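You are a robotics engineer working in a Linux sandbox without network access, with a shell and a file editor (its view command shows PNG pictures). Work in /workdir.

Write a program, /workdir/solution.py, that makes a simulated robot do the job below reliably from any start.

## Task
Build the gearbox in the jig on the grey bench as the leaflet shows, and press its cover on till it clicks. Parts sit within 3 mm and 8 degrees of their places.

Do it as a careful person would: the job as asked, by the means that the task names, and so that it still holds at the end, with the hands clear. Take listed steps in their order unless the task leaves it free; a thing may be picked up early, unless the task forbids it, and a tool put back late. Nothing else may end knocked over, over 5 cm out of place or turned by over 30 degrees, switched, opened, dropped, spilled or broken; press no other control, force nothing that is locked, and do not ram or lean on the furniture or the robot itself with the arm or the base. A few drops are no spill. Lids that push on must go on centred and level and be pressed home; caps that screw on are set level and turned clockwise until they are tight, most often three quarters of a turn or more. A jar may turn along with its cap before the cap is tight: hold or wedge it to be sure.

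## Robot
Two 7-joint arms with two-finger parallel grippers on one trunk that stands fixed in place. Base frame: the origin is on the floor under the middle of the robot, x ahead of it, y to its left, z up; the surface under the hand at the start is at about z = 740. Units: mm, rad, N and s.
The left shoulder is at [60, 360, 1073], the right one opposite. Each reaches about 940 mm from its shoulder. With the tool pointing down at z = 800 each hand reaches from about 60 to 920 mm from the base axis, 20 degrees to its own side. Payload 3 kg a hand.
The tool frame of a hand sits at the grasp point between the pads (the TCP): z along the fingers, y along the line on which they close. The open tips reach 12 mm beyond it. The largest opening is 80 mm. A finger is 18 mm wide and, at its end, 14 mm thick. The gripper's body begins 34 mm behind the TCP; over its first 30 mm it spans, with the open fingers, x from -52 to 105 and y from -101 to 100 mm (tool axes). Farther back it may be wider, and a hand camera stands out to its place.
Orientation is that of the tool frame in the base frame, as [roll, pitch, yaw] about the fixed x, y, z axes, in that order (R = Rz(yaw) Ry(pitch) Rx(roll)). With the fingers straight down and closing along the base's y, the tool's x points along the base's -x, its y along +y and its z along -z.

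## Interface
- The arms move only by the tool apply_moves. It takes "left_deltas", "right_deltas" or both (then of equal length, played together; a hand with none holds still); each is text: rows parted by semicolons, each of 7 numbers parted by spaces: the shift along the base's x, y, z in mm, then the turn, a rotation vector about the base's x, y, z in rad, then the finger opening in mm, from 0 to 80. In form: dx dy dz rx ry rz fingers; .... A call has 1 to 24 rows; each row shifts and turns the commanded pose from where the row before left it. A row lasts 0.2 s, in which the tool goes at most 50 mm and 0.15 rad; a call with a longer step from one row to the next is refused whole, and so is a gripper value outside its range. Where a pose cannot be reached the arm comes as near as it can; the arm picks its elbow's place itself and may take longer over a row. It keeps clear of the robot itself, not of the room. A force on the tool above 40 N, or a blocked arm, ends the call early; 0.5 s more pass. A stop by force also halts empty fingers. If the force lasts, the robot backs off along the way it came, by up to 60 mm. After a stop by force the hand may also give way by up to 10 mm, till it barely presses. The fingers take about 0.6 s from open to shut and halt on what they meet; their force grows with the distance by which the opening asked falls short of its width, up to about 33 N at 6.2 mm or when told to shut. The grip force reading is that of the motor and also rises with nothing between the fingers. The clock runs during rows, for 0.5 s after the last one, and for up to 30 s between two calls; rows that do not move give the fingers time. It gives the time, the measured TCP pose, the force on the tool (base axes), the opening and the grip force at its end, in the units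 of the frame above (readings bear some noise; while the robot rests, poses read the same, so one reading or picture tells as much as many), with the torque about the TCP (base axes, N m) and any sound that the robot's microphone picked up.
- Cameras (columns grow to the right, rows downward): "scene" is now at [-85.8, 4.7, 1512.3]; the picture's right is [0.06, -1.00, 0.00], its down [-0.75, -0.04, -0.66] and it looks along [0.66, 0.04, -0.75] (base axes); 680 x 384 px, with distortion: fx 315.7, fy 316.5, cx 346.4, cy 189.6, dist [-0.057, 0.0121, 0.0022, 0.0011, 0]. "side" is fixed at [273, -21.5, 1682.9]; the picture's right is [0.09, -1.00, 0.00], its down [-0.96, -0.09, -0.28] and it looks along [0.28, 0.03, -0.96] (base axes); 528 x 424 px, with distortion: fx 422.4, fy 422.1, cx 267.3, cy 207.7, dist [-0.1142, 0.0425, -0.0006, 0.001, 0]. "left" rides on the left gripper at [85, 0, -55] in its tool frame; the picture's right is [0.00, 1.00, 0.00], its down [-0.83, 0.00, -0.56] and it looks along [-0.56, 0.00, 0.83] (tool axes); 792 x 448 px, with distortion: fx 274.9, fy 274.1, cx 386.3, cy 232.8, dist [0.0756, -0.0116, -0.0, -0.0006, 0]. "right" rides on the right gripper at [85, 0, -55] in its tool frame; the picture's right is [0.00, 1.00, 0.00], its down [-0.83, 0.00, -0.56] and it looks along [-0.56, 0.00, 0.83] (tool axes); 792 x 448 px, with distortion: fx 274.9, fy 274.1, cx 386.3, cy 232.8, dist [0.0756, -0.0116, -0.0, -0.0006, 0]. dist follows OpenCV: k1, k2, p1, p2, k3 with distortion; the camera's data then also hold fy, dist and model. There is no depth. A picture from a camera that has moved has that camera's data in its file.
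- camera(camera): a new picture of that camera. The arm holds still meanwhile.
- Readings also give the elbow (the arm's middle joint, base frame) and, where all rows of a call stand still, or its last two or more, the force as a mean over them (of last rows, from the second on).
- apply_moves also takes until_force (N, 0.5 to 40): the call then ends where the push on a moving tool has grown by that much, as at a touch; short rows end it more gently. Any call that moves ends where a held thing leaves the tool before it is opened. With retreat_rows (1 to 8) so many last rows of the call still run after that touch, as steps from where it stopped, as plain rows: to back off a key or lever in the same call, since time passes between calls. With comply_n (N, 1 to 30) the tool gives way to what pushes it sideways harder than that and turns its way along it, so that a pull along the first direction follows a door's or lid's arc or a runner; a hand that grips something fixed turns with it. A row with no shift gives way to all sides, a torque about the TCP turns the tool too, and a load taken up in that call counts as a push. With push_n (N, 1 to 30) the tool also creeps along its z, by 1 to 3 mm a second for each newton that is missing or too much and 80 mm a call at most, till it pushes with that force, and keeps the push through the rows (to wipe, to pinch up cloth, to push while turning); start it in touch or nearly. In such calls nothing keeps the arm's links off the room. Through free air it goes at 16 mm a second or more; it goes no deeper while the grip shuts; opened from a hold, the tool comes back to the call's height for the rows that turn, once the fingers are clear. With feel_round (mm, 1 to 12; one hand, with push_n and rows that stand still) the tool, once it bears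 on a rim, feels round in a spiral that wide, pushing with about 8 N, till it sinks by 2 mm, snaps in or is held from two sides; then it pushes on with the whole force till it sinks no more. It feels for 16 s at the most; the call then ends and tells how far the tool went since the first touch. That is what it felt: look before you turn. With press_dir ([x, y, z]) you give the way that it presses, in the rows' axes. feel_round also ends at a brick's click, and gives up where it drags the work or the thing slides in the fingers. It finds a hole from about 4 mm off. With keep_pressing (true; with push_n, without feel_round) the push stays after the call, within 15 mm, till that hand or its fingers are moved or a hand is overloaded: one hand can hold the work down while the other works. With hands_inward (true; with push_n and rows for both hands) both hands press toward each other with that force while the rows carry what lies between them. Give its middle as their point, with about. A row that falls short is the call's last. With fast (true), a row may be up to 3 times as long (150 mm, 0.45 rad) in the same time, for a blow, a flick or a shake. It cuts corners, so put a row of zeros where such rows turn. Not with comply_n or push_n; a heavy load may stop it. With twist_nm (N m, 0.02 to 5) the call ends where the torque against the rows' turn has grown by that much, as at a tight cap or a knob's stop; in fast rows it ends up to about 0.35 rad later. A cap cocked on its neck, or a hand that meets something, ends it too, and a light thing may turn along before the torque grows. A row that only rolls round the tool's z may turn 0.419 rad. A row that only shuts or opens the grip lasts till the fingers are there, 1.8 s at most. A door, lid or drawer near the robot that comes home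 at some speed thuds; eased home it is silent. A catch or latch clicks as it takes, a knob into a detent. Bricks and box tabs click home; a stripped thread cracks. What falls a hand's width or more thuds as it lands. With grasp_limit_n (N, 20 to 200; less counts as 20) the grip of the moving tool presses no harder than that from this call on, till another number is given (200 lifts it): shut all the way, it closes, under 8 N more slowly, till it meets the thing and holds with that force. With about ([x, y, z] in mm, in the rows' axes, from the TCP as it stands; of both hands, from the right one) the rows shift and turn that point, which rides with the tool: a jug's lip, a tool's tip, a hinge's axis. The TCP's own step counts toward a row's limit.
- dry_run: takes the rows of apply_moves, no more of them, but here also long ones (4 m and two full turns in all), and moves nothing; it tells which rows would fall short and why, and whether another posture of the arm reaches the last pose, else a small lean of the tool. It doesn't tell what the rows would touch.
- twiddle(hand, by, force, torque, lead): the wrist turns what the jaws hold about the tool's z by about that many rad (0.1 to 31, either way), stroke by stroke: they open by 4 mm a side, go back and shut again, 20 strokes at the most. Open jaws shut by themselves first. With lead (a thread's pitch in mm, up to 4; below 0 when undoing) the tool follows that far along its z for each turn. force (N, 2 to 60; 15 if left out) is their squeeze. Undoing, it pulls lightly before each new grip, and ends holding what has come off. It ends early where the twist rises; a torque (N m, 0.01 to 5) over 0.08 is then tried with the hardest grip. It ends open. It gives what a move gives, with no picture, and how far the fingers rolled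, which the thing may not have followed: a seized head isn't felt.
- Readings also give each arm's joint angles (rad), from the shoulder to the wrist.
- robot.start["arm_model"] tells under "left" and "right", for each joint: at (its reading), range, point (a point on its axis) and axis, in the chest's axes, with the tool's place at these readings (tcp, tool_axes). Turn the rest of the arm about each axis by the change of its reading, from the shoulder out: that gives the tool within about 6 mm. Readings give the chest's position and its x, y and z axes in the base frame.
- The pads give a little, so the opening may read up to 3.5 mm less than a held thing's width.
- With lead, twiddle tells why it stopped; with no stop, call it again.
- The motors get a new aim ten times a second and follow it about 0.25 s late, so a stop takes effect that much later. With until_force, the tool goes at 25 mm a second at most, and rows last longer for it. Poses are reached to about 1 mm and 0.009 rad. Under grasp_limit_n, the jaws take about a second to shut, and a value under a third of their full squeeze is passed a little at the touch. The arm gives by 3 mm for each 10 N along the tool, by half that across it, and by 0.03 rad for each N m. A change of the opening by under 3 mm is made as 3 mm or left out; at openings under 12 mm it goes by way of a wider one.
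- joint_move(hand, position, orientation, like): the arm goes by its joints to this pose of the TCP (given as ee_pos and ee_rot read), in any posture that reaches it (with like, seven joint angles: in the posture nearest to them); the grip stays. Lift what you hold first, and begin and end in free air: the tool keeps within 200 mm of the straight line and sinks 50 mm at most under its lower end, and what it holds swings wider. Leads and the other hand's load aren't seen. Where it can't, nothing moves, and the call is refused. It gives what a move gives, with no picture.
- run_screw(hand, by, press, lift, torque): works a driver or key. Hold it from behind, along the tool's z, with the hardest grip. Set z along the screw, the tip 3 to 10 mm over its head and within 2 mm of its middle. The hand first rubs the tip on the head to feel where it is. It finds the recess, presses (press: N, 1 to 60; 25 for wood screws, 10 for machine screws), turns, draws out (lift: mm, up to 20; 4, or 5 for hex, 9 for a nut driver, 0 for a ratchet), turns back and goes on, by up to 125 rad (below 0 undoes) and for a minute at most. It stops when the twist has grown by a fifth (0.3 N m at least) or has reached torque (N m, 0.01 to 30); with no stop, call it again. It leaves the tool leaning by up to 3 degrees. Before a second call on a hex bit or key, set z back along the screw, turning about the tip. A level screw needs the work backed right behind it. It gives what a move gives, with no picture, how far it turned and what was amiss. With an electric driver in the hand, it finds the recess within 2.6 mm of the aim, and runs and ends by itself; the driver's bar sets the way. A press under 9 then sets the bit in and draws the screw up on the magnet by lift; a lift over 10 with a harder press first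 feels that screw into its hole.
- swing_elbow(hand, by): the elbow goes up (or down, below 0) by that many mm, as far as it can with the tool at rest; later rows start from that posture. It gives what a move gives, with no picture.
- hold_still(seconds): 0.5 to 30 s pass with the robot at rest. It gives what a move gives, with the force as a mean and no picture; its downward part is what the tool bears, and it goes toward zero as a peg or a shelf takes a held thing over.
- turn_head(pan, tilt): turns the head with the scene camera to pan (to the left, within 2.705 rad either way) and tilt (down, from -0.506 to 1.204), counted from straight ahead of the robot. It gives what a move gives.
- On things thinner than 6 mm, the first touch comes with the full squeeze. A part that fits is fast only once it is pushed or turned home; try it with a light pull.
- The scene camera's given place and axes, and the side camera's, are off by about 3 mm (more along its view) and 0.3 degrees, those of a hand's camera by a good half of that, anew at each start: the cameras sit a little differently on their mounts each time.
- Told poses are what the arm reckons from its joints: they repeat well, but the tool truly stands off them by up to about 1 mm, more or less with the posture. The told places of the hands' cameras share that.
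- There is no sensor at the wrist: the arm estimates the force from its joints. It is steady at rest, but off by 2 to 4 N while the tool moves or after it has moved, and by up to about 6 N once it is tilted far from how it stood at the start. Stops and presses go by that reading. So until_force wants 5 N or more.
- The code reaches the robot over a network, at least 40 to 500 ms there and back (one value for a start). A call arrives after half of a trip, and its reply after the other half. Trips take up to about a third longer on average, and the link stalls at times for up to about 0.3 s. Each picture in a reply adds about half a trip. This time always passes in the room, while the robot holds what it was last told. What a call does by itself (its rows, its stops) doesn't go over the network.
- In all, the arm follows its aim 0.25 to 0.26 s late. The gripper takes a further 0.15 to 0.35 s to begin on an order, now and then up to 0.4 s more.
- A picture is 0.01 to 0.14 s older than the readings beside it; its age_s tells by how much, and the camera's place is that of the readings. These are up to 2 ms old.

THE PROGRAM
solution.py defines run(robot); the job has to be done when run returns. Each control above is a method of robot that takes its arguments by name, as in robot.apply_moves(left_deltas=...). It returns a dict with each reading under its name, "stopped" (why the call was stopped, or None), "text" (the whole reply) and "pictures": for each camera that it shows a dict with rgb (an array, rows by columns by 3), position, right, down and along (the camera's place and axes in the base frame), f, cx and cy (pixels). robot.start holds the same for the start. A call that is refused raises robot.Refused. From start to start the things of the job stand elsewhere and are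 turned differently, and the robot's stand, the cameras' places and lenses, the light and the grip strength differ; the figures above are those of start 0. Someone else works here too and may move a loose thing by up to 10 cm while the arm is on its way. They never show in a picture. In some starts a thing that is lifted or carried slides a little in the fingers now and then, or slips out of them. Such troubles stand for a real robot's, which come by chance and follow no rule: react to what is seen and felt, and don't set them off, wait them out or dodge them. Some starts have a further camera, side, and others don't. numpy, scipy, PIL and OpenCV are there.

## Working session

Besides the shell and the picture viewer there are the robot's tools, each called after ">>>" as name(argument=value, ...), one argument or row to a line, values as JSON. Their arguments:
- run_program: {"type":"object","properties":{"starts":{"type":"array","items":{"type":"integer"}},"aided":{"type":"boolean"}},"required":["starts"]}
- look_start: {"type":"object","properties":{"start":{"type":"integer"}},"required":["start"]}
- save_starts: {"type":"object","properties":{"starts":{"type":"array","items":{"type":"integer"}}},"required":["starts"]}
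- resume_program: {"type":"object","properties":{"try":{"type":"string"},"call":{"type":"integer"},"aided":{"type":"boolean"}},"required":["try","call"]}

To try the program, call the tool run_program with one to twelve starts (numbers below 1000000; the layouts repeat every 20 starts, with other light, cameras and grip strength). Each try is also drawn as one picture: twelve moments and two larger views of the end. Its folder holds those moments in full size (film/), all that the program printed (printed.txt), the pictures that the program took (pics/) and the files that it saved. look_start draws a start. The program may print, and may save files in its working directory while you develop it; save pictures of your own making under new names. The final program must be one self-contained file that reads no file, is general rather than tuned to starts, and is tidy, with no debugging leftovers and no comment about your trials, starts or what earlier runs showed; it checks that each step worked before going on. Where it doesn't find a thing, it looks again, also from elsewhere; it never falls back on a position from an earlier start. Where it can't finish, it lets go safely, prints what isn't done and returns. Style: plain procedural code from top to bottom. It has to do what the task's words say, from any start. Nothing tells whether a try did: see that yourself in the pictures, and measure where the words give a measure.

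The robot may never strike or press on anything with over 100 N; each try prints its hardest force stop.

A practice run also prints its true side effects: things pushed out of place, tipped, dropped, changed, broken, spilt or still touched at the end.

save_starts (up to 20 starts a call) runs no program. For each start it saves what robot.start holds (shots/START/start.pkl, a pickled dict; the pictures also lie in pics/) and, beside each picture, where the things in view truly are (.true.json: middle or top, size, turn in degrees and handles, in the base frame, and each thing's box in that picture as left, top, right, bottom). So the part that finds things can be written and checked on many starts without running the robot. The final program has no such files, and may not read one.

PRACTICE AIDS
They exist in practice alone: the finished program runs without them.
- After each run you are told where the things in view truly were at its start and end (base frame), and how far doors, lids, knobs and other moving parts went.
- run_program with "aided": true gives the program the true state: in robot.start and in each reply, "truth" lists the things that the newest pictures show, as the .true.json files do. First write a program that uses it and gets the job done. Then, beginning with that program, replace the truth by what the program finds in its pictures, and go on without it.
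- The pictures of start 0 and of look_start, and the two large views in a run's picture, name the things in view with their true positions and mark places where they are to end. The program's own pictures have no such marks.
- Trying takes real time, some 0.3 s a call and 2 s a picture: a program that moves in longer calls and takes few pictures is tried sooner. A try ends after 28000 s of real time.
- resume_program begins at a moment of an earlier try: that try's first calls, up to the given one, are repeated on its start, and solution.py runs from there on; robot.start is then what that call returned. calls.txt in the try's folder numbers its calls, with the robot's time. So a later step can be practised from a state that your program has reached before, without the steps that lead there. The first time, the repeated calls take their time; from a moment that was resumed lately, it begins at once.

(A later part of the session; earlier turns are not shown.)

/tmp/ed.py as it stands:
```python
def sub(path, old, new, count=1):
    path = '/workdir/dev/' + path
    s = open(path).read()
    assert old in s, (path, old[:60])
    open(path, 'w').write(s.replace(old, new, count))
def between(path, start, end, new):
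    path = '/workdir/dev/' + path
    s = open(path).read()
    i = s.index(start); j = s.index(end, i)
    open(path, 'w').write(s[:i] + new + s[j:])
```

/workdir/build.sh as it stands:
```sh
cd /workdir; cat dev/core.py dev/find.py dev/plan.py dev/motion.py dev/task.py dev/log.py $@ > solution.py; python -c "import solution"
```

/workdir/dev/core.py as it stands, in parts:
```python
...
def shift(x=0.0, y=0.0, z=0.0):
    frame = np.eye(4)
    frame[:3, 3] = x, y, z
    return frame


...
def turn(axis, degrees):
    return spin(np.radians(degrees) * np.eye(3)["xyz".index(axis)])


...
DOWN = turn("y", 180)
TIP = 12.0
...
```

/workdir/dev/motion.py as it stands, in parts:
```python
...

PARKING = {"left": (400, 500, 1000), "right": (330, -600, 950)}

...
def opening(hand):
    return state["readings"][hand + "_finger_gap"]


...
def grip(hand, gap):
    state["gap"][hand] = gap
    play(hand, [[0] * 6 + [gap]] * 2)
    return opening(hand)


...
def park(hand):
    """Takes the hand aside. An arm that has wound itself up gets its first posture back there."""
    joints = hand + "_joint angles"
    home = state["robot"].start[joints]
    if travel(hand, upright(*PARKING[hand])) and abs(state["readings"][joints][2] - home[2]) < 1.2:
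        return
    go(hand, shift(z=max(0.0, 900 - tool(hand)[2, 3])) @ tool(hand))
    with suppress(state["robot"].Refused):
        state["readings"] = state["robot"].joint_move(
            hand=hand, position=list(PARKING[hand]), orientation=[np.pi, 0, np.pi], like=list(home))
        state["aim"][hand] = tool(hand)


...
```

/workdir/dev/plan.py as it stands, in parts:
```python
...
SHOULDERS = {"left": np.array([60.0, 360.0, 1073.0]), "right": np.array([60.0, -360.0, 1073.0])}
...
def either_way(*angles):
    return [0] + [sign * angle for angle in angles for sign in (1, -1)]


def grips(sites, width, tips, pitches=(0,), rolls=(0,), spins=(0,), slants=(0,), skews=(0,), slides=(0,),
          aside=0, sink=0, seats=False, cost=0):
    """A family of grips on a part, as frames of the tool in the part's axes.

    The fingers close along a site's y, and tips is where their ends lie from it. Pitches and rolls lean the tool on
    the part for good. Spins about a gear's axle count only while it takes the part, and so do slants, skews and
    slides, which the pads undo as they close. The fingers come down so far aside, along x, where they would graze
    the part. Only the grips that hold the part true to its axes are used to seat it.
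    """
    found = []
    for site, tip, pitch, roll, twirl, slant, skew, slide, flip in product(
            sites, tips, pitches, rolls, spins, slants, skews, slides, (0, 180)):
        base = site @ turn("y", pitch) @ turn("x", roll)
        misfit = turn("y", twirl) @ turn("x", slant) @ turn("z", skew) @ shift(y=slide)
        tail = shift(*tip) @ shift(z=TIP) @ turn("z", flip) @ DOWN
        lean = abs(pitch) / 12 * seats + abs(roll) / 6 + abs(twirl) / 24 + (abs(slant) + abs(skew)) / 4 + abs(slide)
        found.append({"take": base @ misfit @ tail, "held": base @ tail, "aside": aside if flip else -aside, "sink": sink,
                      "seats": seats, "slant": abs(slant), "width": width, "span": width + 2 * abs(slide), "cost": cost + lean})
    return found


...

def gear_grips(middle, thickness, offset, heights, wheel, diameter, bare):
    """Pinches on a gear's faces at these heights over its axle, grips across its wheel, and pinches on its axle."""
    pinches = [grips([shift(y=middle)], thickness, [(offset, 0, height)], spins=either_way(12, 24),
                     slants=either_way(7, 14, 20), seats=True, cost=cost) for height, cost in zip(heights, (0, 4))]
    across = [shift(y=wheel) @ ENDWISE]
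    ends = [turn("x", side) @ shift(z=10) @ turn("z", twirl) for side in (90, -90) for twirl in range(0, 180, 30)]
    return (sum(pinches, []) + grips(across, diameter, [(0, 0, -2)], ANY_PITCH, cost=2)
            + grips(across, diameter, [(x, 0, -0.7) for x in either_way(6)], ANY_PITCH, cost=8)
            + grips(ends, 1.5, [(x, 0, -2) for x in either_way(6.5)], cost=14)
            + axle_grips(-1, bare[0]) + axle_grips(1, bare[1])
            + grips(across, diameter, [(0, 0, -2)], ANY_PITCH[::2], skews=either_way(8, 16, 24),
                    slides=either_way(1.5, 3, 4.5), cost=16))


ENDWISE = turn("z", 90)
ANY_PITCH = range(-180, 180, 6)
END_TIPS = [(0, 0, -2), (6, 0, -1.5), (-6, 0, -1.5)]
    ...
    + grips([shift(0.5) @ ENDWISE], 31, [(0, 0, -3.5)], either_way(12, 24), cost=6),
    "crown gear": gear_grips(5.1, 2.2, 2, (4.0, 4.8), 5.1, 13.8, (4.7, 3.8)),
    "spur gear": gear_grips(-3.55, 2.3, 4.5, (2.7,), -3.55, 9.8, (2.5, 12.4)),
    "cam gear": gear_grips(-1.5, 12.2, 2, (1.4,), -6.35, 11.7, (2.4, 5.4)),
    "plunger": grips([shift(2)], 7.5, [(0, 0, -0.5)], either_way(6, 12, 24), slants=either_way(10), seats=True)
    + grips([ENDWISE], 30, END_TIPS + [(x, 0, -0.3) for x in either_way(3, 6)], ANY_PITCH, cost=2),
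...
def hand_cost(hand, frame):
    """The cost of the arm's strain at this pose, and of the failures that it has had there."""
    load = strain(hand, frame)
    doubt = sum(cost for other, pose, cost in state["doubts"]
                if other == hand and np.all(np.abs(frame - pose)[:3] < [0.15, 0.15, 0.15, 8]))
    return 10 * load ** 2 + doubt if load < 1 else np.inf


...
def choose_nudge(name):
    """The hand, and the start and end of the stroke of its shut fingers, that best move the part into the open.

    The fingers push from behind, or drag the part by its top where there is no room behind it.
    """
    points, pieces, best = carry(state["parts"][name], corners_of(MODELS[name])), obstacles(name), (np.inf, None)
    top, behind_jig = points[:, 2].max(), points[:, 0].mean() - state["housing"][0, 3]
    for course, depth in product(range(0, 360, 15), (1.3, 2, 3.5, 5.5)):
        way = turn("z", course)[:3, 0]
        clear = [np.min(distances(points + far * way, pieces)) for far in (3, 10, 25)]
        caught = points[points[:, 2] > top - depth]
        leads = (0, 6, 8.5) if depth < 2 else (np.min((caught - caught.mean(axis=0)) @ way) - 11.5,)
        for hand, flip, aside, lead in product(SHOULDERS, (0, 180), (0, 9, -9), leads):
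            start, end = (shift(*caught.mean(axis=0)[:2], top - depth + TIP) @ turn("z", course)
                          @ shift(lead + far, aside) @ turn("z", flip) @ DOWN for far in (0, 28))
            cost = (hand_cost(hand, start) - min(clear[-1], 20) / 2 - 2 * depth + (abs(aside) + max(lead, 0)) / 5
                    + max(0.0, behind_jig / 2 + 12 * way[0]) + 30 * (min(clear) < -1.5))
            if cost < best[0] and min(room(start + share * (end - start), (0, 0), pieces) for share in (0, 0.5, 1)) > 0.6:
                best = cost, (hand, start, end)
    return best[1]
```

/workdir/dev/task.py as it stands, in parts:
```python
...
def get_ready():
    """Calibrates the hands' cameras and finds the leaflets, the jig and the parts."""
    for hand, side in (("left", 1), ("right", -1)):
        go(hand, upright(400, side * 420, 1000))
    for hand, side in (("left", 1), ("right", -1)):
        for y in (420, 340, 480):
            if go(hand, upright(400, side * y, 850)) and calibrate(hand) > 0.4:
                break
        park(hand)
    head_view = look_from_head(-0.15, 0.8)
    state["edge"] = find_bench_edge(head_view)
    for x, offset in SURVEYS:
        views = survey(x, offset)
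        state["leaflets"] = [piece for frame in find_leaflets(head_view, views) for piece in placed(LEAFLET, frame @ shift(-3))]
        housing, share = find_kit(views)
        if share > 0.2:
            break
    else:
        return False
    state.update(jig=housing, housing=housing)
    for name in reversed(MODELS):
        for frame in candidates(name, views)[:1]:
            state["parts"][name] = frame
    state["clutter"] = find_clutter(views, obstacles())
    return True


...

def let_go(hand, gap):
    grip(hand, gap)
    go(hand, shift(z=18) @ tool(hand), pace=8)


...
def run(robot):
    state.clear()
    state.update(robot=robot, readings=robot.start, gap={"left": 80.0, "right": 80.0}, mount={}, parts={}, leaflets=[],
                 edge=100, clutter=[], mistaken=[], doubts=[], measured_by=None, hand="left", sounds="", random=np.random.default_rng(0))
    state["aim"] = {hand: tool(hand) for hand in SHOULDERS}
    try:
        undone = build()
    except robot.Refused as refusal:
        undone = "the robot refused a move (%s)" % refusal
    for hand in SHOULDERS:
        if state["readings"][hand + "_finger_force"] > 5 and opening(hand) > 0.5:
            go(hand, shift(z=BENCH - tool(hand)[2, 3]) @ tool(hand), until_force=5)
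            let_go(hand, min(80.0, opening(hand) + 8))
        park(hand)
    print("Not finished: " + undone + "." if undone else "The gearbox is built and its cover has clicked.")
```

View /tmp/a.png

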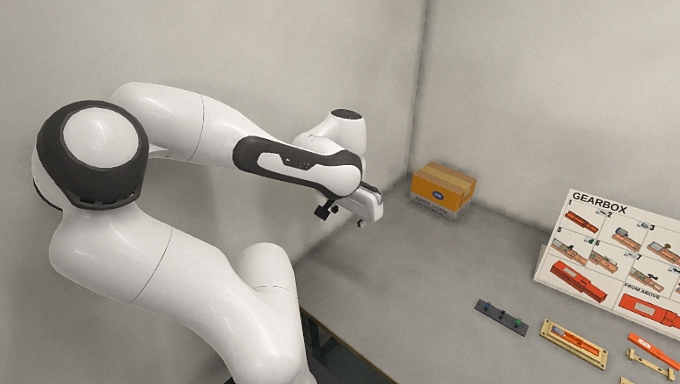

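```bash
cd /tmp; cat > /tmp/e1.py <<'E'
from ed import *
sub('motion.py','"left": (400, 500, 1000)','"left": (380, 420, 1000)')
sub('motion.py','- home[2]) < 1.2:','- home[2]) < 0.8:')
sub('task.py','(420, 340, 480)','(420, 340, 260)')
sub('task.py','''def let_go(hand, gap):
    grip(hand, gap)
''','''def let_go(hand, gap):
    grip(hand, min(80.0, max(gap, opening(hand) + 4)))
''')
sub('task.py','let_go(hand, min(80.0, opening(hand) + 8))','let_go(hand, opening(hand) + 8)')
sub('plan.py','aside=0, sink=0, seats=False, cost=0):','aside=0, sink=0, span=0, seats=False, cost=0):')
sub('plan.py','''"width": width, "span": width + 2 * abs(slide), "cost": cost + lean})''','''"width": width, "span": max(span, width + 2 * abs(slide)),
                      "cost": cost + lean})''')
between('plan.py','def gear_grips','    across =','''def gear_grips(wheel, diameter, bare):
    """Grips that only serve to move a gear: across its wheel, and on its axle."""
''')
sub('plan.py','return (sum(pinches, []) + grips(across','return (grips(across')
between('plan.py','    "crown gear": gear_grips','    "plunger": grips','''    "crown gear": grips([shift(y=5.1)], 2.2, [(2, 0, 4)], spins=SPINS, seats=True)
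    + grips([shift(y=5.1)], 2.2, [(2, 0, 4.8)], spins=SPINS, seats=True, cost=6)
    + grips([shift(y=5.1)], 2.2, [(2, 0, 4)], spins=SPINS, slants=(7, -7), seats=True, cost=22)
    + gear_grips(5.1, 13.8, (4.7, 3.8)),
    "spur gear": grips([shift(y=-3.55)], 2.3, [(4.5, 0, 2.7)], spins=SPINS, slants=either_way(7, 14), seats=True)
    + gear_grips(-3.55, 9.8, (2.5, 12.4)),
    "cam gear": grips([shift(y=-1.5)], 12.2, [(2, 0, 1.45)], spins=SPINS, slants=either_way(7), span=18.5, seats=True)
    + gear_grips(-6.35, 11.7, (2.4, 5.4)),
''')
sub('plan.py','ANY_PITCH = ','SPINS = either_way(12, 24)\nANY_PITCH = ')
between('plan.py','        for hand, flip, aside, lead in product','            if cost < best[0] and min(room','''        for hand, flip, aside, lead, lean in product(SHOULDERS, (0, 180), (0, 9, -9), leads, (0, 25, 45)):
            edge = lead + 9.2 - depth * np.tan(np.radians(lean))
            start, end = (shift(*caught.mean(axis=0)[:2], top - depth) @ turn("z", course) @ shift(edge + far, aside)
                          @ turn("y", lean) @ shift(-9.2, 0, TIP) @ turn("z", flip) @ DOWN for far in (0, 28))
            cost = (hand_cost(hand, start) - min(clear[-1], 20) / 2 - 2 * depth + (abs(aside) + max(lead, 0) + lean) / 5
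                    + max(0.0, behind_jig / 2 + 12 * way[0]) + 30 * (min(clear) < -1.5))
''')
E
python e1.py; cd /workdir; OMP_NUM_THREADS=1 python /tmp/q.py 076_start116:467 076_start117:222 076_start117:124 076_start111:116 076_start109:157 076_start108:236 076_start119:313 070_start107:374; cat /tmp/p.py
```

```text
076_start116:467 lever 0.4s None
   nudge 0.3s ('[864.2   6.8 757.6] yaw -195 tilt 45/0', array([-27. ,   7.2])) part [856.3   9.4 742.6]
076_start117:222 crown gear 0.3s None
   nudge 0.6s ('[ 836.6 -443.5  767.1] yaw 59 tilt -25/0', array([-14. , -24.2])) part [ 843.4 -435.9  744.9]
076_start117:124 crown gear 0.1s ('18.0', (13.8, 19.8), '[680.2 -48.3 756.8] yaw -176 tilt 1/0', 'room 4.5', array([680.2, -48.3, 756.8]))
   nudge 0.4s ('[689.9 -63.6 760. ] yaw -240 tilt 0/0', array([-14. ,  24.2])) part [685.2 -47.9 744.8]
076_start111:116 crown gear 0.2s ('18.0', (13.8, 19.8), '[596.8 121.6 756.8] yaw -131 tilt 1/0', 'room 4.5', array([596.8, 121.6, 756.8]))
   nudge 0.4s ('[612.9 113.3 760.1] yaw -30 tilt 0/0', array([-24.2,  14. ])) part [600.2 125.4 744.9]
076_start109:157 crown gear 0.0s ('7.3', (2.2, 8.2), '[739.3  89.4 761.6] yaw 7 tilt 0/20', 'room 1.6', array([739.3,  89.4, 761.6]))
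   nudge 0.5s ('[754.8  94.3 759.9] yaw 0 tilt 0/0', array([-28.,   0.])) part [737.2  90.  744.8]
076_start108:236 cam gear 0.0s ('2.2', (12.2, 24.5), '[508.2 -33.8 758.3] yaw -269 tilt 0/11', 'room 1.4', array([508.2, -33.8, 758.3]))
   nudge 0.4s ('[485.6 -31.8 758.4] yaw 0 tilt 0/0', array([28.,  0.])) part [507.  -31.8 744.8]
076_start119:313 spur gear 0.1s ('3.3', (2.3, 8.3), '[501.3 -24.1 759.2] yaw -90 tilt 0/-7', 'room 5.0', array([501.3, -24.1, 759.2]))
   nudge 0.4s ('[481.5 -19.6 756.1] yaw 0 tilt 0/0', array([28.,  0.])) part [502.9 -19.6 743.8]
070_start107:374 lever 0.5s None
   nudge 0.7s ('[ 660.5 -108.   752.9] yaw 90 tilt 0/0', array([ 0., 28.])) part [660.  -78.8 743. ]
import sys; sys.path.insert(0,'/workdir/dev')
from data import *
import time
exec(open('/workdir/dev/find.py').read())
exec(open('/workdir/dev/plan.py').read())
import os
def poses(s):
    f=f'/tmp/poses{s}.pkl'
    if not os.path.exists(f):
        V,T,S,C=load2(s); H=tframe(T,'housing'); P={}
        for n in MODELS:
            c=np.array(T[NAMES[n]]['centre'])
            r=find_part(n,C[n],c[:2],(75,75) if n=='cover' else (35,35),placed(KIT+WALLS,H))
            P[n]=r[0][0] if r[0][1]>.46 else tframe(T,n)
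            if r[0][1]<.55: print('low',s,n,r[0][1])
        pickle.dump((H,leaf(T),P),open(f,'wb'))
    return pickle.load(open(f,'rb'))
def descr(F): 
    return 'yaw %d tilt %d/%d'%(heading(F[:3,1])-90,np.degrees(np.arcsin(F[2,0])),np.degrees(np.arcsin(F[2,1])))
if __name__=='__main__':
  for s in map(int,sys.argv[1:]):
    H,L,P=poses(s)
    state['housing']=H
    state["edge"]=H[0,3]-368; state['doubts']=[]; state['clutter']=[]; state['leaflets']=placed(LEAFLET,L@shift(-3))+placed([block('',(315,900),(-120,135),(-20,16))],H)
    state['parts']={n:(f@spin([0,np.arctan2(f[2,0],f[2,2]),0]) if "gear" in n else f) for n,f in P.items()}
    out=[]; t0=time.time()
    for n in MODELS:
        p=choose(n,None,False)
        if p is None: out.append(f'\n    {n}: NONE')
        elif not p['seats'] or p['cost']>9: out.append(f"\n    {n}: {'seat' if p['seats'] else 'RELAY'} {p['cost']:.1f} {p['hand']} w{p['gaps']} take {descr(p['take'])} room {room(p['take'],p['gaps'],obstacles(n)):.1f} strain {strain(p['hand'],p['take']):.2f} put {p['put'][:3,3].round()} {descr(p['put'])}")
        state['parts'][n]=H@SEATS[n]
    print(s,round(time.time()-t0,1),''.join(out),flush=True)
```

```bash
cd /workdir; sh build.sh; OMP_NUM_THREADS=1 python /tmp/p.py $(seq 0 19) 2>&1 | grep -v "cam gear: RELAY 17" | cut -c1-110 | awk '{printf "%s ", $0; if (NR%1==0) print ""}' | sed 's/ put.*//' | tr '\n' ' ' | sed 's/ \([0-9]\+ [0-9]\.[0-9]\) /\n\1/g; s/  */ /g'
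```

```text
0 0.5 cam gear: RELAY 18.7 left w(11.7, 17.7) take yaw -1 tilt 0/0 room 1.7 strain 0.00
1 0.7 motor: RELAY 19.5 left w(20, 26) take yaw -92 tilt 0/11 room 1.3 strain 0.00 cam gear: RELAY 18.5 left w(11.7, 17.7) take yaw 0 tilt 0/0 room 1.7 strain 0.00 lever: RELAY 17.7 right w(6.4, 12.4) take yaw 59 tilt 24/0 room 4.4 strain 0.00
2 0.8 crown gear: RELAY 18.1 left w(13.8, 19.8) take yaw -28 tilt -9/0 room 3.1 strain 0.00 cam gear: RELAY 18.6 left w(11.7, 17.7) take yaw 0 tilt 0/0 room 1.4 strain 0.00
3 0.6 crown gear: RELAY 18.0 right w(13.8, 19.8) take yaw 36 tilt 3/0 room 4.4 strain 0.00 cam gear: RELAY 18.7 left w(11.7, 17.7) take yaw -1 tilt 0/0 room 1.4 strain 0.00
4 0.8 crown gear: RELAY 18.0 left w(13.8, 19.8) take yaw -193 tilt 2/0 room 4.4 strain 0.00 cam gear: RELAY 18.3 left w(11.7, 17.7) take yaw 0 tilt 0/0 room 0.8 strain 0.00 cover: RELAY 26.2 right w(72.1, 78.1) take yaw 0 tilt -6/0 room 1.0 strain 0.12
5 1.6 cam gear: RELAY 18.4 left w(11.7, 17.7) take yaw 0 tilt 0/0 room 1.6 strain 0.00 lever: RELAY 24.2 left w(28.6, 34.6) take yaw -22 tilt 24/2 room 2.1 strain 0.00
6 2.5 motor: RELAY 17.4 right w(20, 26) take yaw -257 tilt 0/0 room 5.0 strain 0.00 crown gear: RELAY 21.4 left w(13.8, 19.8) take yaw -41 tilt -7/0 room 2.9 strain 0.00 cam gear: RELAY 18.4 left w(11.7, 17.7) take yaw 0 tilt 0/0 room 1.8 strain 0.00 lever: RELAY 75.4 right w(13, 19) take yaw 33 tilt -2/-1 room 0.3 strain 0.00 cover: RELAY 20.0 right w(72.1, 78.1) take yaw 2 tilt -8/0 room 2.2 strain 0.00
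7 0.5 cam gear: RELAY 18.5 left w(11.7, 17.7) take yaw 0 tilt 0/0 room 1.5 strain 0.00
8 0.6 crown gear: seat 11.0 left w(2.2, 8.2) take yaw -198 tilt 11/21 room 0.5 strain 0.54 cam gear: RELAY 18.4 left w(11.7, 17.7) take yaw 0 tilt 0/0 room 1.4 strain 0.00 cover: RELAY 20.0 right w(72.1, 78.1) take yaw 0 tilt 8/0 room 2.1 strain 0.00
9 0.5 cam gear: RELAY 18.4 left w(11.7, 17.7) take yaw 0 tilt 0/0 room 1.8 strain 0.00 cover: RELAY 20.4 right w(72.1, 78.1) take yaw -184 tilt 27/0 room 3.0 strain 0.00
10 2.2 crown gear: RELAY 20.1 left w(13.8, 19.8) take yaw -143 tilt 20/0 room 2.5 strain 0.00 cam gear: RELAY 18.4 left w(11.7, 17.7) take yaw 0 tilt 0/0 room 1.6 strain 0.00 lever: RELAY 23.8 right w(28.6, 34.6) take yaw -3 tilt 1/0 room 2.4 strain 0.00
11 0.7 crown gear: RELAY 18.0 left w(13.8, 19.8) take yaw -131 tilt 2/0 room 4.4 strain 0.00 cam gear: RELAY 18.6 left w(11.7, 17.7) take yaw 0 tilt 0/0 room 1.5 strain 0.00 lever: seat 13.0 left w(6.4, 12.4) take yaw 3 tilt 13/-9 room 3.6 strain 0.73
12 0.6 cam gear: RELAY 18.4 left w(11.7, 17.7) take yaw 0 tilt 0/0 room 1.8 strain 0.00 lever: RELAY 18.0 right w(6.4, 12.4) take yaw -194 tilt -1/0 room 5.0 strain 0.00 cover: RELAY 20.2 right w(72.1, 78.1) take yaw 0 tilt -19/0 room 3.1 strain 0.00
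13 0.8 crown gear: RELAY 18.0 right w(13.8, 19.8) take yaw -15 tilt 3/0 room 3.7 strain 0.00 cam gear: RELAY 18.4 left w(11.7, 17.7) take yaw 0 tilt 0/0 room 1.5 strain 0.00 lever: seat 12.5 left w(6.4, 12.4) take yaw 39 tilt 19/-7 room 2.7 strain 0.79
14 0.5 cam gear: RELAY 18.5 left w(11.7, 17.7) take yaw 0 tilt 0/0 room 1.8 strain 0.00
15 0.5 cam gear: RELAY 18.6 left w(11.7, 17.7) take yaw 0 tilt 0/0 room 1.0 strain 0.00
16 0.8 crown gear: RELAY 18.0 left w(13.8, 19.8) take yaw -125 tilt -4/0 room 3.3 strain 0.01 cam gear: RELAY 18.4 left w(11.7, 17.7) take yaw 0 tilt 0/0 room 1.0 strain 0.00 lever: seat 10.1 left w(6.4, 12.4) take yaw -137 tilt 14/7 room 2.2 strain 0.30
17 1.3 motor: RELAY 17.3 right w(20, 26) take yaw 70 tilt 0/0 room 5.0 strain 0.00 crown gear: RELAY 18.0 right w(13.8, 19.8) take yaw -175 tilt 1/0 room 4.4 strain 0.07 cam gear: RELAY 18.6 left w(11.7, 17.7) take yaw 0 tilt 0/0 room 1.8 strain 0.00 lever: seat 11.9 left w(6.4, 12.4) take yaw 48 tilt 18/0 room 5.0 strain 0.89 cover: RELAY 20.2 right w(72.1, 78.1) take yaw -12 tilt 17/0 room 2.1 strain 0.00
18 0.5 cam gear: RELAY 18.5 left w(11.7, 17.7) take yaw 0 tilt 0/0 room 1.5 strain 0.00 lever: seat 12.0 right w(6.4, 12.4) take yaw -75 tilt -25/0 room 4.0 strain 0.96 cover: RELAY 20.5 right w(72.1, 78.1) take yaw -4 tilt -18/0 room 2.4 strain 0.18
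19 0.7 motor: RELAY 22.0 right w(31, 37) take yaw 15 tilt 0/0 room 2.8 strain 0.00 crown gear: RELAY 18.3 left w(13.8, 19.8) take yaw -120 tilt 1/0 room 1.9 strain 0.00 cam gear: RELAY 18.5 left w(11.7, 17.7) take yaw 0 tilt 0/0 room 1.8 strain 0.00 cover: RELAY 28.1 right w(72.1, 78.1) take yaw -3 tilt -14/0 room 2.7 strain 0.00 
```

>>> run_program(
  starts=[120,121,122,123,124,125,126,127,128,129,130,131],
  aided=true,
)

```text
start 120: the program ran to its end; ended at 642 s after 499 calls; force stops 0; side effects: none; picture: runs/081_start120/film.png
truly, at the start (base frame, mm): pinion motor middle [470.0, 147.0, 748.0], turned 16.0 degrees; yellow crown gear middle [730.0, 86.0, 745.0], turned -7.0 degrees; blue spur gear middle [575.0, 197.0, 760.0], turned -90.0 degrees; green cam gear middle [575.0, 113.0, 760.0], turned -90.0 degrees; white plunger middle [575.0, -160.0, 757.0], turned 90.0 degrees; black lever middle [560.0, -256.0, 747.0], turned 8.0 degrees; labelled cover middle [715.0, -112.0, 744.0], turned -69.0 degrees; pond disc middle [600.0, -405.0, 754.0], turned -90.0 degrees; open housing middle [615.0, -20.0, 754.0], turned -90.0 degrees; orange fish middle [730.0, -360.0, 759.0], turned -140.0 degrees; orange fish middle [730.0, -404.0, 759.0], turned -90.0 degrees; orange fish middle [730.0, -448.0, 759.0], turned -40.0 degrees; purple fish middle [730.0, -492.0, 759.0], turned -115.0 degrees
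truly, at the end (base frame, mm): pinion motor middle [615.0, 17.0, 757.0], turned -89.0 degrees; yellow crown gear middle [615.0, -3.0, 758.0], turned -90.0 degrees; blue spur gear middle [615.0, -10.0, 758.0], turned -90.0 degrees; green cam gear middle [615.0, -19.0, 758.0], turned -90.0 degrees; white plunger middle [615.0, -56.0, 754.0], turned 90.0 degrees; black lever middle [621.0, -38.0, 757.0], turned -89.0 degrees; labelled cover middle [615.0, -20.0, 764.0], turned -90.0 degrees; game tub middle [615.0, -619.0, 755.0], turned -90.0 degrees; game motor middle [566.0, -781.0, 748.0], turned -4.0 degrees; pond disc middle [600.0, -405.0, 754.0], turned -90.0 degrees; purple fish middle [730.0, -580.0, 759.0], turned -15.0 degrees; purple fish middle [730.0, -536.0, 759.0], turned -65.0 degrees
The gearbox is built and its cover has clicked.

start 121: the program ran to its end; ended at 800 s after 514 calls; force stops 0; side effects: none; picture: runs/081_start121/film.png
truly, at the start (base frame, mm): pinion motor middle [695.0, 93.0, 748.0], turned -93.0 degrees; yellow crown gear middle [758.0, 156.0, 745.0], turned -52.0 degrees; blue spur gear middle [625.0, 197.0, 760.0], turned -90.0 degrees; green cam gear middle [625.0, 113.0, 760.0], turned -90.0 degrees; white plunger middle [625.0, -160.0, 757.0], turned 90.0 degrees; black lever middle [648.0, -272.0, 747.0], turned 60.0 degrees; labelled cover middle [725.0, -185.0, 754.0], turned -90.0 degrees; pond disc middle [650.0, -405.0, 754.0], turned -90.0 degrees; orange fish middle [780.0, -360.0, 759.0], turned -140.0 degrees; orange fish middle [780.0, -404.0, 759.0], turned -90.0 degrees; orange fish middle [780.0, -448.0, 759.0], turned -40.0 degrees; open housing middle [665.0, -20.0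, 754.0], turned -90.0 degrees; purple fish middle [780.0, -492.0, 759.0], turned -115.0 degrees; purple fish middle [780.0, -536.0, 759.0], turned -65.0 degrees; gearbox leaflet middle [903.0, -99.0, 873.0], turned -79.0 degrees
truly, at the end (base frame, mm): pinion motor middle [665.0, 17.0, 757.0], turned -90.0 degrees; yellow crown gear middle [665.0, -2.0, 758.0], turned -90.0 degrees; blue spur gear middle [665.0, -11.0, 758.0], turned -89.0 degrees; green cam gear middle [665.0, -19.0, 758.0], turned -88.0 degrees; white plunger middle [665.0, -56.0, 754.0], turned 90.0 degrees; black lever middle [671.0, -38.0, 757.0], turned -90.0 degrees; labelled cover middle [665.0, -20.0, 764.0], turned -90.0 degrees; game motor middle [616.0, -781.0, 748.0], turned -4.0 degrees; game tub middle [665.0, -619.0, 755.0], turned -90.0 degrees; pond disc middle [650.0, -405.0, 754.0], turned -90.0 degrees
The gearbox is built and its cover has clicked.

start 122: the program ran to its end; ended at 858 s after 570 calls; force stops 0; side effects: none; picture: runs/081_start122/film.png
truly, at the start (base frame, mm): pinion motor middle [585.0, 300.0, 748.0], turned 87.0 degrees; yellow crown gear middle [727.0, 32.0, 745.0], turned -119.0 degrees; blue spur gear middle [625.0, 247.0, 760.0], turned -90.0 degrees; green cam gear middle [625.0, 163.0, 760.0], turned -90.0 degrees; white plunger middle [625.0, -110.0, 757.0], turned 90.0 degrees; black lever middle [524.0, -110.0, 747.0], turned -74.0 degrees; labelled cover middle [682.0, -182.0, 744.0], turned -82.0 degrees; pond disc middle [650.0, -355.0, 754.0], turned -90.0 degrees; orange fish middle [780.0, -310.0, 759.0], turned -140.0 degrees; open housing middle [665.0, 30.0, 754.0], turned -90.0 degrees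; orange fish middle [780.0, -354.0, 759.0], turned -90.0 degrees; orange fish middle [780.0, -398.0, 759.0], turned -40.0 degrees
truly, at the end (base frame, mm): pinion motor middle [665.0, 68.0, 757.0], turned -90.0 degrees; yellow crown gear middle [665.0, 48.0, 758.0], turned -91.0 degrees; blue spur gear middle [666.0, 40.0, 758.0], turned -91.0 degrees; green cam gear middle [666.0, 31.0, 758.0], turned -89.0 degrees; white plunger middle [665.0, -5.0, 754.0], turned 90.0 degrees; black lever middle [671.0, 13.0, 757.0], turned -90.0 degrees; labelled cover middle [665.0, 31.0, 764.0], turned -90.0 degrees; game motor middle [616.0, -731.0, 748.0], turned -4.0 degrees; game tub middle [665.0, -570.0, 755.0], turned -90.0 degrees
The gearbox is built and its cover has clicked.

start 123: the program ran to its end; ended at 705 s after 538 calls; force stops 0; side effects: none; picture: runs/081_start123/film.png
truly, at the start (base frame, mm): pinion motor middle [569.0, -111.0, 748.0], turned -70.0 degrees; yellow crown gear middle [655.0, -194.0, 745.0], turned 126.0 degrees; blue spur gear middle [675.0, 97.0, 760.0], turned -90.0 degrees; green cam gear middle [675.0, 13.0, 760.0], turned -90.0 degrees; white plunger middle [675.0, -260.0, 757.0], turned 90.0 degrees; black lever middle [700.0, -257.0, 748.0], turned -128.0 degrees; labelled cover middle [775.0, -324.0, 754.0], turned -92.0 degrees; open housing middle [715.0, -120.0, 754.0], turned -90.0 degrees; pond disc middle [700.0, -505.0, 754.0], turned -90.0 degrees; gearbox leaflet middle [965.0, -37.0, 873.0], turned -96.0 degrees
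truly, at the end (base frame, mm): pinion motor middle [716.0, -83.0, 757.0], turned -90.0 degrees; yellow crown gear middle [715.0, -102.0, 758.0], turned -90.0 degrees; blue spur gear middle [716.0, -111.0, 758.0], turned -90.0 degrees; green cam gear middle [716.0, -119.0, 758.0], turned -90.0 degrees; white plunger middle [715.0, -155.0, 754.0], turned 90.0 degrees; black lever middle [721.0, -138.0, 757.0], turned -91.0 degrees; labelled cover middle [715.0, -120.0, 764.0], turned -90.0 degrees; pond disc middle [700.0, -505.0, 754.0], turned -90.0 degrees
The gearbox is built and its cover has clicked.

start 124: the program ran to its end; ended at 774 s after 641 calls; force stops 0; side effects: none; picture: runs/081_start124/film.png
truly, at the start (base frame, mm): pinion motor middle [583.0, 64.0, 748.0], turned 60.0 degrees; yellow crown gear middle [549.0, -114.0, 745.0], turned 71.0 degrees; blue spur gear middle [625.0, 247.0, 760.0], turned -90.0 degrees; green cam gear middle [625.0, 163.0, 760.0], turned -90.0 degrees; white plunger middle [625.0, -110.0, 757.0], turned 90.0 degrees; black lever middle [684.0, -160.0, 747.0], turned 144.0 degrees; labelled cover middle [745.0, -130.0, 750.0], turned -91.0 degrees; pond disc middle [650.0, -355.0, 754.0], turned -90.0 degrees; orange fish middle [780.0, -310.0, 759.0], turned -140.0 degrees; orange fish middle [780.0, -354.0, 759.0], turned -90.0 degrees; orange fish middle [780.0, -398.0, 759.0], turned -40.0 degrees; purple fish middle [780.0, -442.0, 759.0], turned -115.0 degrees; open housing middle [665.0, 30.0, 754.0], turned -90.0 degrees; purple fish middle [780.0, -486.0, 759.0], turned -65.0 degrees; purple fish middle [780.0, -530.0, 759.0], turned -15.0 degrees; game tub middle [665.0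, -569.0, 755.0], turned -90.0 degrees
truly, at the end (base frame, mm): pinion motor middle [666.0, 68.0, 757.0], turned -91.0 degrees; yellow crown gear middle [665.0, 49.0, 758.0], turned -90.0 degrees; blue spur gear middle [666.0, 40.0, 758.0], turned -89.0 degrees; green cam gear middle [665.0, 31.0, 758.0], turned -90.0 degrees; white plunger middle [665.0, -5.0, 754.0], turned 90.0 degrees; black lever middle [670.0, 13.0, 757.0], turned -89.0 degrees; labelled cover middle [665.0, 31.0, 764.0], turned -90.0 degrees; game motor middle [616.0, -731.0, 748.0], turned -4.0 degrees; game tub middle [665.0, -569.0, 755.0], turned -90.0 degrees
The gearbox is built and its cover has clicked.

start 125: the program ran to its end; ended at 608 s after 489 calls; force stops 0; side effects: none; picture: runs/081_start125/film.png
truly, at the start (base frame, mm): pinion motor middle [494.0, 156.0, 748.0], turned 74.0 degrees; yellow crown gear middle [521.0, -62.0, 745.0], turned -56.0 degrees; blue spur gear middle [575.0, 197.0, 760.0], turned -90.0 degrees; green cam gear middle [575.0, 113.0, 760.0], turned -90.0 degrees; white plunger middle [575.0, -160.0, 757.0], turned 90.0 degrees; black lever middle [575.0, 44.0, 746.0], turned -133.0 degrees; labelled cover middle [631.0, -185.0, 744.0], turned -94.0 degrees; pond disc middle [600.0, -405.0, 754.0], turned -90.0 degrees; orange fish middle [730.0, -360.0, 759.0], turned -140.0 degrees; orange fish middle [730.0, -404.0, 759.0], turned -90.0 degrees; orange fish middle [730.0, -448.0, 759.0], turned -40.0 degrees; purple fish middle [730.0, -492.0, 759.0], turned -115.0 degrees; purple fish middle [730.0, -536.0, 759.0], turned -65.0 degrees; purple fish middle [730.0, -580.0, 759.0], turned -15.0 degrees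; open housing middle [615.0, -20.0, 754.0], turned -90.0 degrees; game tub middle [615.0, -619.0, 755.0], turned -90.0 degrees
truly, at the end (base frame, mm): pinion motor middle [615.0, 17.0, 757.0], turned -91.0 degrees; yellow crown gear middle [615.0, -2.0, 758.0], turned -91.0 degrees; blue spur gear middle [615.0, -11.0, 758.0], turned -90.0 degrees; green cam gear middle [615.0, -20.0, 758.0], turned -90.0 degrees; white plunger middle [614.0, -56.0, 754.0], turned 92.0 degrees; black lever middle [620.0, -37.0, 757.0], turned -90.0 degrees; labelled cover middle [615.0, -20.0, 764.0], turned -90.0 degrees; game tub middle [615.0, -619.0, 755.0], turned -90.0 degrees; game motor middle [566.0, -781.0, 748.0], turned -4.0 degrees; pond disc middle [600.0, -405.0, 754.0], turned -90.0 degrees; purple fish middle [730.0, -580.0, 759.0], turned -15.0 degrees; purple fish middle [730.0, -536.0, 759.0], turned -65.0 degrees
The gearbox is built and its cover has clicked.

start 126: the program ran to its end; ended at 837 s after 628 calls; force stops 0; side effects: none; picture: runs/081_start126/film.png
truly, at the start (base frame, mm): pinion motor middle [504.0, 156.0, 748.0], turned 102.0 degrees; yellow crown gear middle [735.0, 118.0, 745.0], turned 48.0 degrees; blue spur gear middle [575.0, 197.0, 760.0], turned -90.0 degrees; green cam gear middle [575.0, 113.0, 760.0], turned -90.0 degrees; white plunger middle [575.0, -160.0, 757.0], turned 90.0 degrees; black lever middle [664.0, -25.0, 743.0], turned -146.0 degrees; labelled cover middle [739.0, -158.0, 744.0], turned -88.0 degrees; open housing middle [615.0, -20.0, 754.0], turned -90.0 degrees; orange fish middle [730.0, -360.0, 759.0], turned -140.0 degrees; pond disc middle [600.0, -405.0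, 754.0], turned -90.0 degrees; orange fish middle [730.0, -404.0, 759.0], turned -90.0 degrees; gearbox leaflet middle [892.0, -61.0, 873.0], turned -88.0 degrees; orange fish middle [730.0, -448.0, 759.0], turned -40.0 degrees; purple fish middle [730.0, -492.0, 759.0], turned -115.0 degrees
truly, at the end (base frame, mm): pinion motor middle [615.0, 18.0, 757.0], turned -90.0 degrees; yellow crown gear middle [615.0, -1.0, 758.0], turned -90.0 degrees; blue spur gear middle [615.0, -10.0, 758.0], turned -91.0 degrees; green cam gear middle [615.0, -19.0, 758.0], turned -90.0 degrees; white plunger middle [615.0, -55.0, 754.0], turned 90.0 degrees; black lever middle [621.0, -37.0, 757.0], turned -89.0 degrees; labelled cover middle [615.0, -19.0, 764.0], turned -90.0 degrees; game tub middle [615.0, -619.0, 755.0], turned -90.0 degrees; game motor middle [566.0, -781.0, 748.0], turned -4.0 degrees; pond disc middle [600.0, -405.0, 754.0], turned -90.0 degrees; purple fish middle [730.0, -580.0, 759.0], turned -15.0 degrees; purple fish middle [730.0, -536.0, 759.0], turned -65.0 degrees
The gearbox is built and its cover has clicked.

start 127: the program ran to its end; ended at 749 s after 517 calls; force stops 0; side effects: none; picture: runs/081_start127/film.png
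truly, at the start (base frame, mm): pinion motor middle [540.0, 194.0, 748.0], turned 160.0 degrees; yellow crown gear middle [727.0, 16.0, 745.0], turned 161.0 degrees; blue spur gear middle [575.0, 97.0, 760.0], turned -90.0 degrees; green cam gear middle [575.0, 13.0, 760.0], turned -90.0 degrees; white plunger middle [575.0, -260.0, 757.0], turned 90.0 degrees; black lever middle [682.0, -77.0, 747.0], turned -20.0 degrees; labelled cover middle [628.0, -328.0, 744.0], turned -96.0 degrees; open housing middle [615.0, -120.0, 754.0], turned -90.0 degrees; pond disc middle [600.0, -505.0, 754.0], turned -90.0 degrees; orange fish middle [730.0, -460.0, 759.0], turned -140.0 degrees
truly, at the end (base frame, mm): pinion motor middle [615.0, -82.0, 757.0], turned -90.0 degrees; yellow crown gear middle [615.0, -102.0, 758.0], turned -89.0 degrees; blue spur gear middle [616.0, -110.0, 758.0], turned -89.0 degrees; green cam gear middle [615.0, -119.0, 758.0], turned -89.0 degrees; white plunger middle [615.0, -154.0, 754.0], turned 90.0 degrees; black lever middle [621.0, -138.0, 757.0], turned -90.0 degrees; labelled cover middle [615.0, -119.0, 764.0], turned -90.0 degrees; pond disc middle [600.0, -505.0, 754.0], turned -90.0 degrees; game tub middle [615.0, -720.0, 755.0], turned -90.0 degrees; game motor middle [566.0, -881.0, 748.0], turned -4.0 degrees; purple fish middle [730.0, -592.0, 759.0], turned -115.0 degrees; purple fish middle [730.0, -636.0, 759.0], turned -65.0 degrees; orange fish middle [730.0, -548.0, 759.0], turned -40.0 degrees
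The gearbox is built and its cover has clicked.

start 128: the program ran to its end; ended at 829 s after 674 calls; force stops 0; side effects: none; picture: runs/081_start128/film.png
truly, at the start (base frame, mm): pinion motor middle [679.0, -17.0, 748.0], turned -135.0 degrees; yellow crown gear middle [714.0, 106.0, 745.0], turned 157.0 degrees; blue spur gear middle [575.0, 197.0, 760.0], turned -90.0 degrees; green cam gear middle [575.0, 113.0, 760.0], turned -90.0 degrees; white plunger middle [575.0, -160.0, 757.0], turned 90.0 degrees; black lever middle [625.0, -214.0, 747.0], turned -122.0 degrees; labelled cover middle [736.0, -196.0, 744.0], turned -90.0 degrees; orange fish middle [730.0, -360.0, 759.0], turned -140.0 degrees; pond disc middle [600.0, -405.0, 754.0], turned -90.0 degrees; open housing middle [615.0, -20.0, 754.0], turned -90.0 degrees; orange fish middle [730.0, -404.0, 759.0], turned -90.0 degrees; orange fish middle [730.0, -448.0, 759.0], turned -40.0 degrees; gearbox leaflet middle [890.0, -53.0, 873.0], turned -89.0 degrees; purple fish middle [730.0, -492.0, 759.0], turned -115.0 degrees
truly, at the end (base frame, mm): pinion motor middle [616.0, 17.0, 757.0], turned -90.0 degrees; yellow crown gear middle [615.0, -3.0, 758.0], turned -89.0 degrees; blue spur gear middle [616.0, -11.0, 758.0], turned 90.0 degrees; green cam gear middle [615.0, -20.0, 758.0], turned 90.0 degrees; white plunger middle [615.0, -56.0, 754.0], turned 92.0 degrees; black lever middle [621.0, -38.0, 757.0], turned -89.0 degrees; labelled cover middle [615.0, -20.0, 764.0], turned -90.0 degrees; game tub middle [615.0, -619.0, 755.0], turned -90.0 degrees; game motor middle [566.0, -781.0, 748.0], turned -4.0 degrees; pond disc middle [600.0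, -405.0, 754.0], turned -90.0 degrees; purple fish middle [730.0, -580.0, 759.0], turned -15.0 degrees; purple fish middle [730.0, -536.0, 759.0], turned -65.0 degrees
The gearbox is built and its cover has clicked.

start 129: the program ran to its end; ended at 632 s after 536 calls; force stops 0; side effects: none; picture: runs/081_start129/film.png
truly, at the start (base frame, mm): pinion motor middle [442.0, 297.0, 748.0], turned -120.0 degrees; yellow crown gear middle [737.0, 90.0, 745.0], turned 13.0 degrees; blue spur gear middle [575.0, 247.0, 760.0], turned -90.0 degrees; green cam gear middle [575.0, 163.0, 760.0], turned -90.0 degrees; white plunger middle [575.0, -110.0, 757.0], turned 90.0 degrees; black lever middle [498.0, 99.0, 747.0], turned -109.0 degrees; labelled cover middle [720.0, -38.0, 744.0], turned -95.0 degrees; open housing middle [615.0, 30.0, 754.0], turned -90.0 degrees; pond disc middle [600.0, -355.0, 754.0], turned -90.0 degrees; orange fish middle [730.0, -310.0, 759.0], turned -140.0 degrees; orange fish middle [730.0, -354.0, 759.0], turned -90.0 degrees
truly, at the end (base frame, mm): pinion motor middle [615.0, 68.0, 757.0], turned -90.0 degrees; yellow crown gear middle [615.0, 48.0, 758.0], turned -91.0 degrees; green cam gear middle [615.0, 31.0, 758.0], turned -90.0 degrees; white plunger middle [612.0, -4.0, 754.0], turned 90.0 degrees; black lever middle [621.0, 13.0, 757.0], turned -90.0 degrees; labelled cover middle [615.0, 30.0, 764.0], turned -90.0 degrees; game motor middle [566.0, -731.0, 748.0], turned -4.0 degrees; game tub middle [615.0, -570.0, 755.0], turned -90.0 degrees; pond disc middle [600.0, -355.0, 754.0], turned -90.0 degrees; purple fish middle [730.0, -530.0, 759.0], turned -15.0 degrees
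The gearbox is built and its cover has clicked.

start 130: the program ran to its end; ended at 885 s after 679 calls; force stops 0; side effects: none; picture: runs/081_start130/film.png
truly, at the start (base frame, mm): pinion motor middle [597.0, 108.0, 748.0], turned -96.0 degrees; yellow crown gear middle [783.0, 163.0, 745.0], turned 127.0 degrees; blue spur gear middle [675.0, 297.0, 760.0], turned -90.0 degrees; green cam gear middle [675.0, 213.0, 760.0], turned -90.0 degrees; white plunger middle [675.0, -60.0, 757.0], turned 90.0 degrees; black lever middle [699.0, -123.0, 747.0], turned 87.0 degrees; labelled cover middle [737.0, -106.0, 744.0], turned -83.0 degrees; pond disc middle [700.0, -305.0, 754.0], turned -90.0 degrees; orange fish middle [830.0, -260.0, 759.0], turned -140.0 degrees; orange fish middle [830.0, -304.0, 759.0], turned -90.0 degrees; orange fish middle [830.0, -348.0, 759.0], turned -40.0 degrees; open housing middle [715.0, 80.0, 754.0], turned -90.0 degrees; purple fish middle [830.0, -392.0, 759.0], turned -115.0 degrees; purple fish middle [830.0, -436.0, 759.0], turned -65.0 degrees; game tub middle [715.0, -520.0, 755.0], turned -90.0 degrees
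truly, at the end (base frame, mm): pinion motor middle [716.0, 118.0, 757.0], turned -91.0 degrees; yellow crown gear middle [715.0, 98.0, 758.0], turned -90.0 degrees; blue spur gear middle [715.0, 89.0, 758.0], turned -91.0 degrees; green cam gear middle [715.0, 81.0, 758.0], turned -91.0 degrees; white plunger middle [715.0, 44.0, 754.0], turned 90.0 degrees; black lever middle [721.0, 63.0, 757.0], turned -90.0 degrees; labelled cover middle [715.0, 80.0, 764.0], turned -91.0 degrees; game motor middle [666.0, -681.0, 748.0], turned -4.0 degrees; game tub middle [715.0, -520.0, 755.0], turned -90.0 degrees
The gearbox is built and its cover has clicked.

start 131: the program ran to its end; ended at 1467 s after 861 calls; force stops 0; side effects: none; picture: runs/081_start131/film.png
truly, at the start (base frame, mm): pinion motor middle [700.0, 175.0, 748.0], turned -172.0 degrees; yellow crown gear middle [600.0, 126.0, 745.0], turned 139.0 degrees; blue spur gear middle [625.0, 247.0, 760.0], turned -90.0 degrees; green cam gear middle [625.0, 163.0, 760.0], turned -90.0 degrees; white plunger middle [625.0, -110.0, 757.0], turned 90.0 degrees; black lever middle [715.0, 5.0, 747.0], turned 1.0 degrees; labelled cover middle [674.0, -184.0, 744.0], turned -96.0 degrees; pond disc middle [650.0, -355.0, 754.0], turned -90.0 degrees; orange fish middle [780.0, -310.0, 759.0], turned -140.0 degrees; open housing middle [665.0, 30.0, 754.0], turned -90.0 degrees; orange fish middle [780.0, -354.0, 759.0], turned -90.0 degrees; orange fish middle [780.0, -398.0, 759.0], turned -40.0 degrees; purple fish middle [780.0, -442.0, 759.0], turned -115.0 degrees
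truly, at the end (base frame, mm): pinion motor middle [664.0, 69.0, 757.0], turned -90.0 degrees; yellow crown gear middle [665.0, 48.0, 758.0], turned -90.0 degrees; blue spur gear middle [665.0, 40.0, 758.0], turned -91.0 degrees; green cam gear middle [665.0, 31.0, 758.0], turned -90.0 degrees; white plunger middle [661.0, -6.0, 754.0], turned 90.0 degrees; black lever middle [715.0, 5.0, 747.0], turned 1.0 degrees; labelled cover middle [674.0, -184.0, 744.0], turned -96.0 degrees; game motor middle [616.0, -731.0, 748.0], turned -4.0 degrees; game tub middle [665.0, -569.0, 755.0], turned -90.0 degrees
Not finished: the plunger is not in its place.
```

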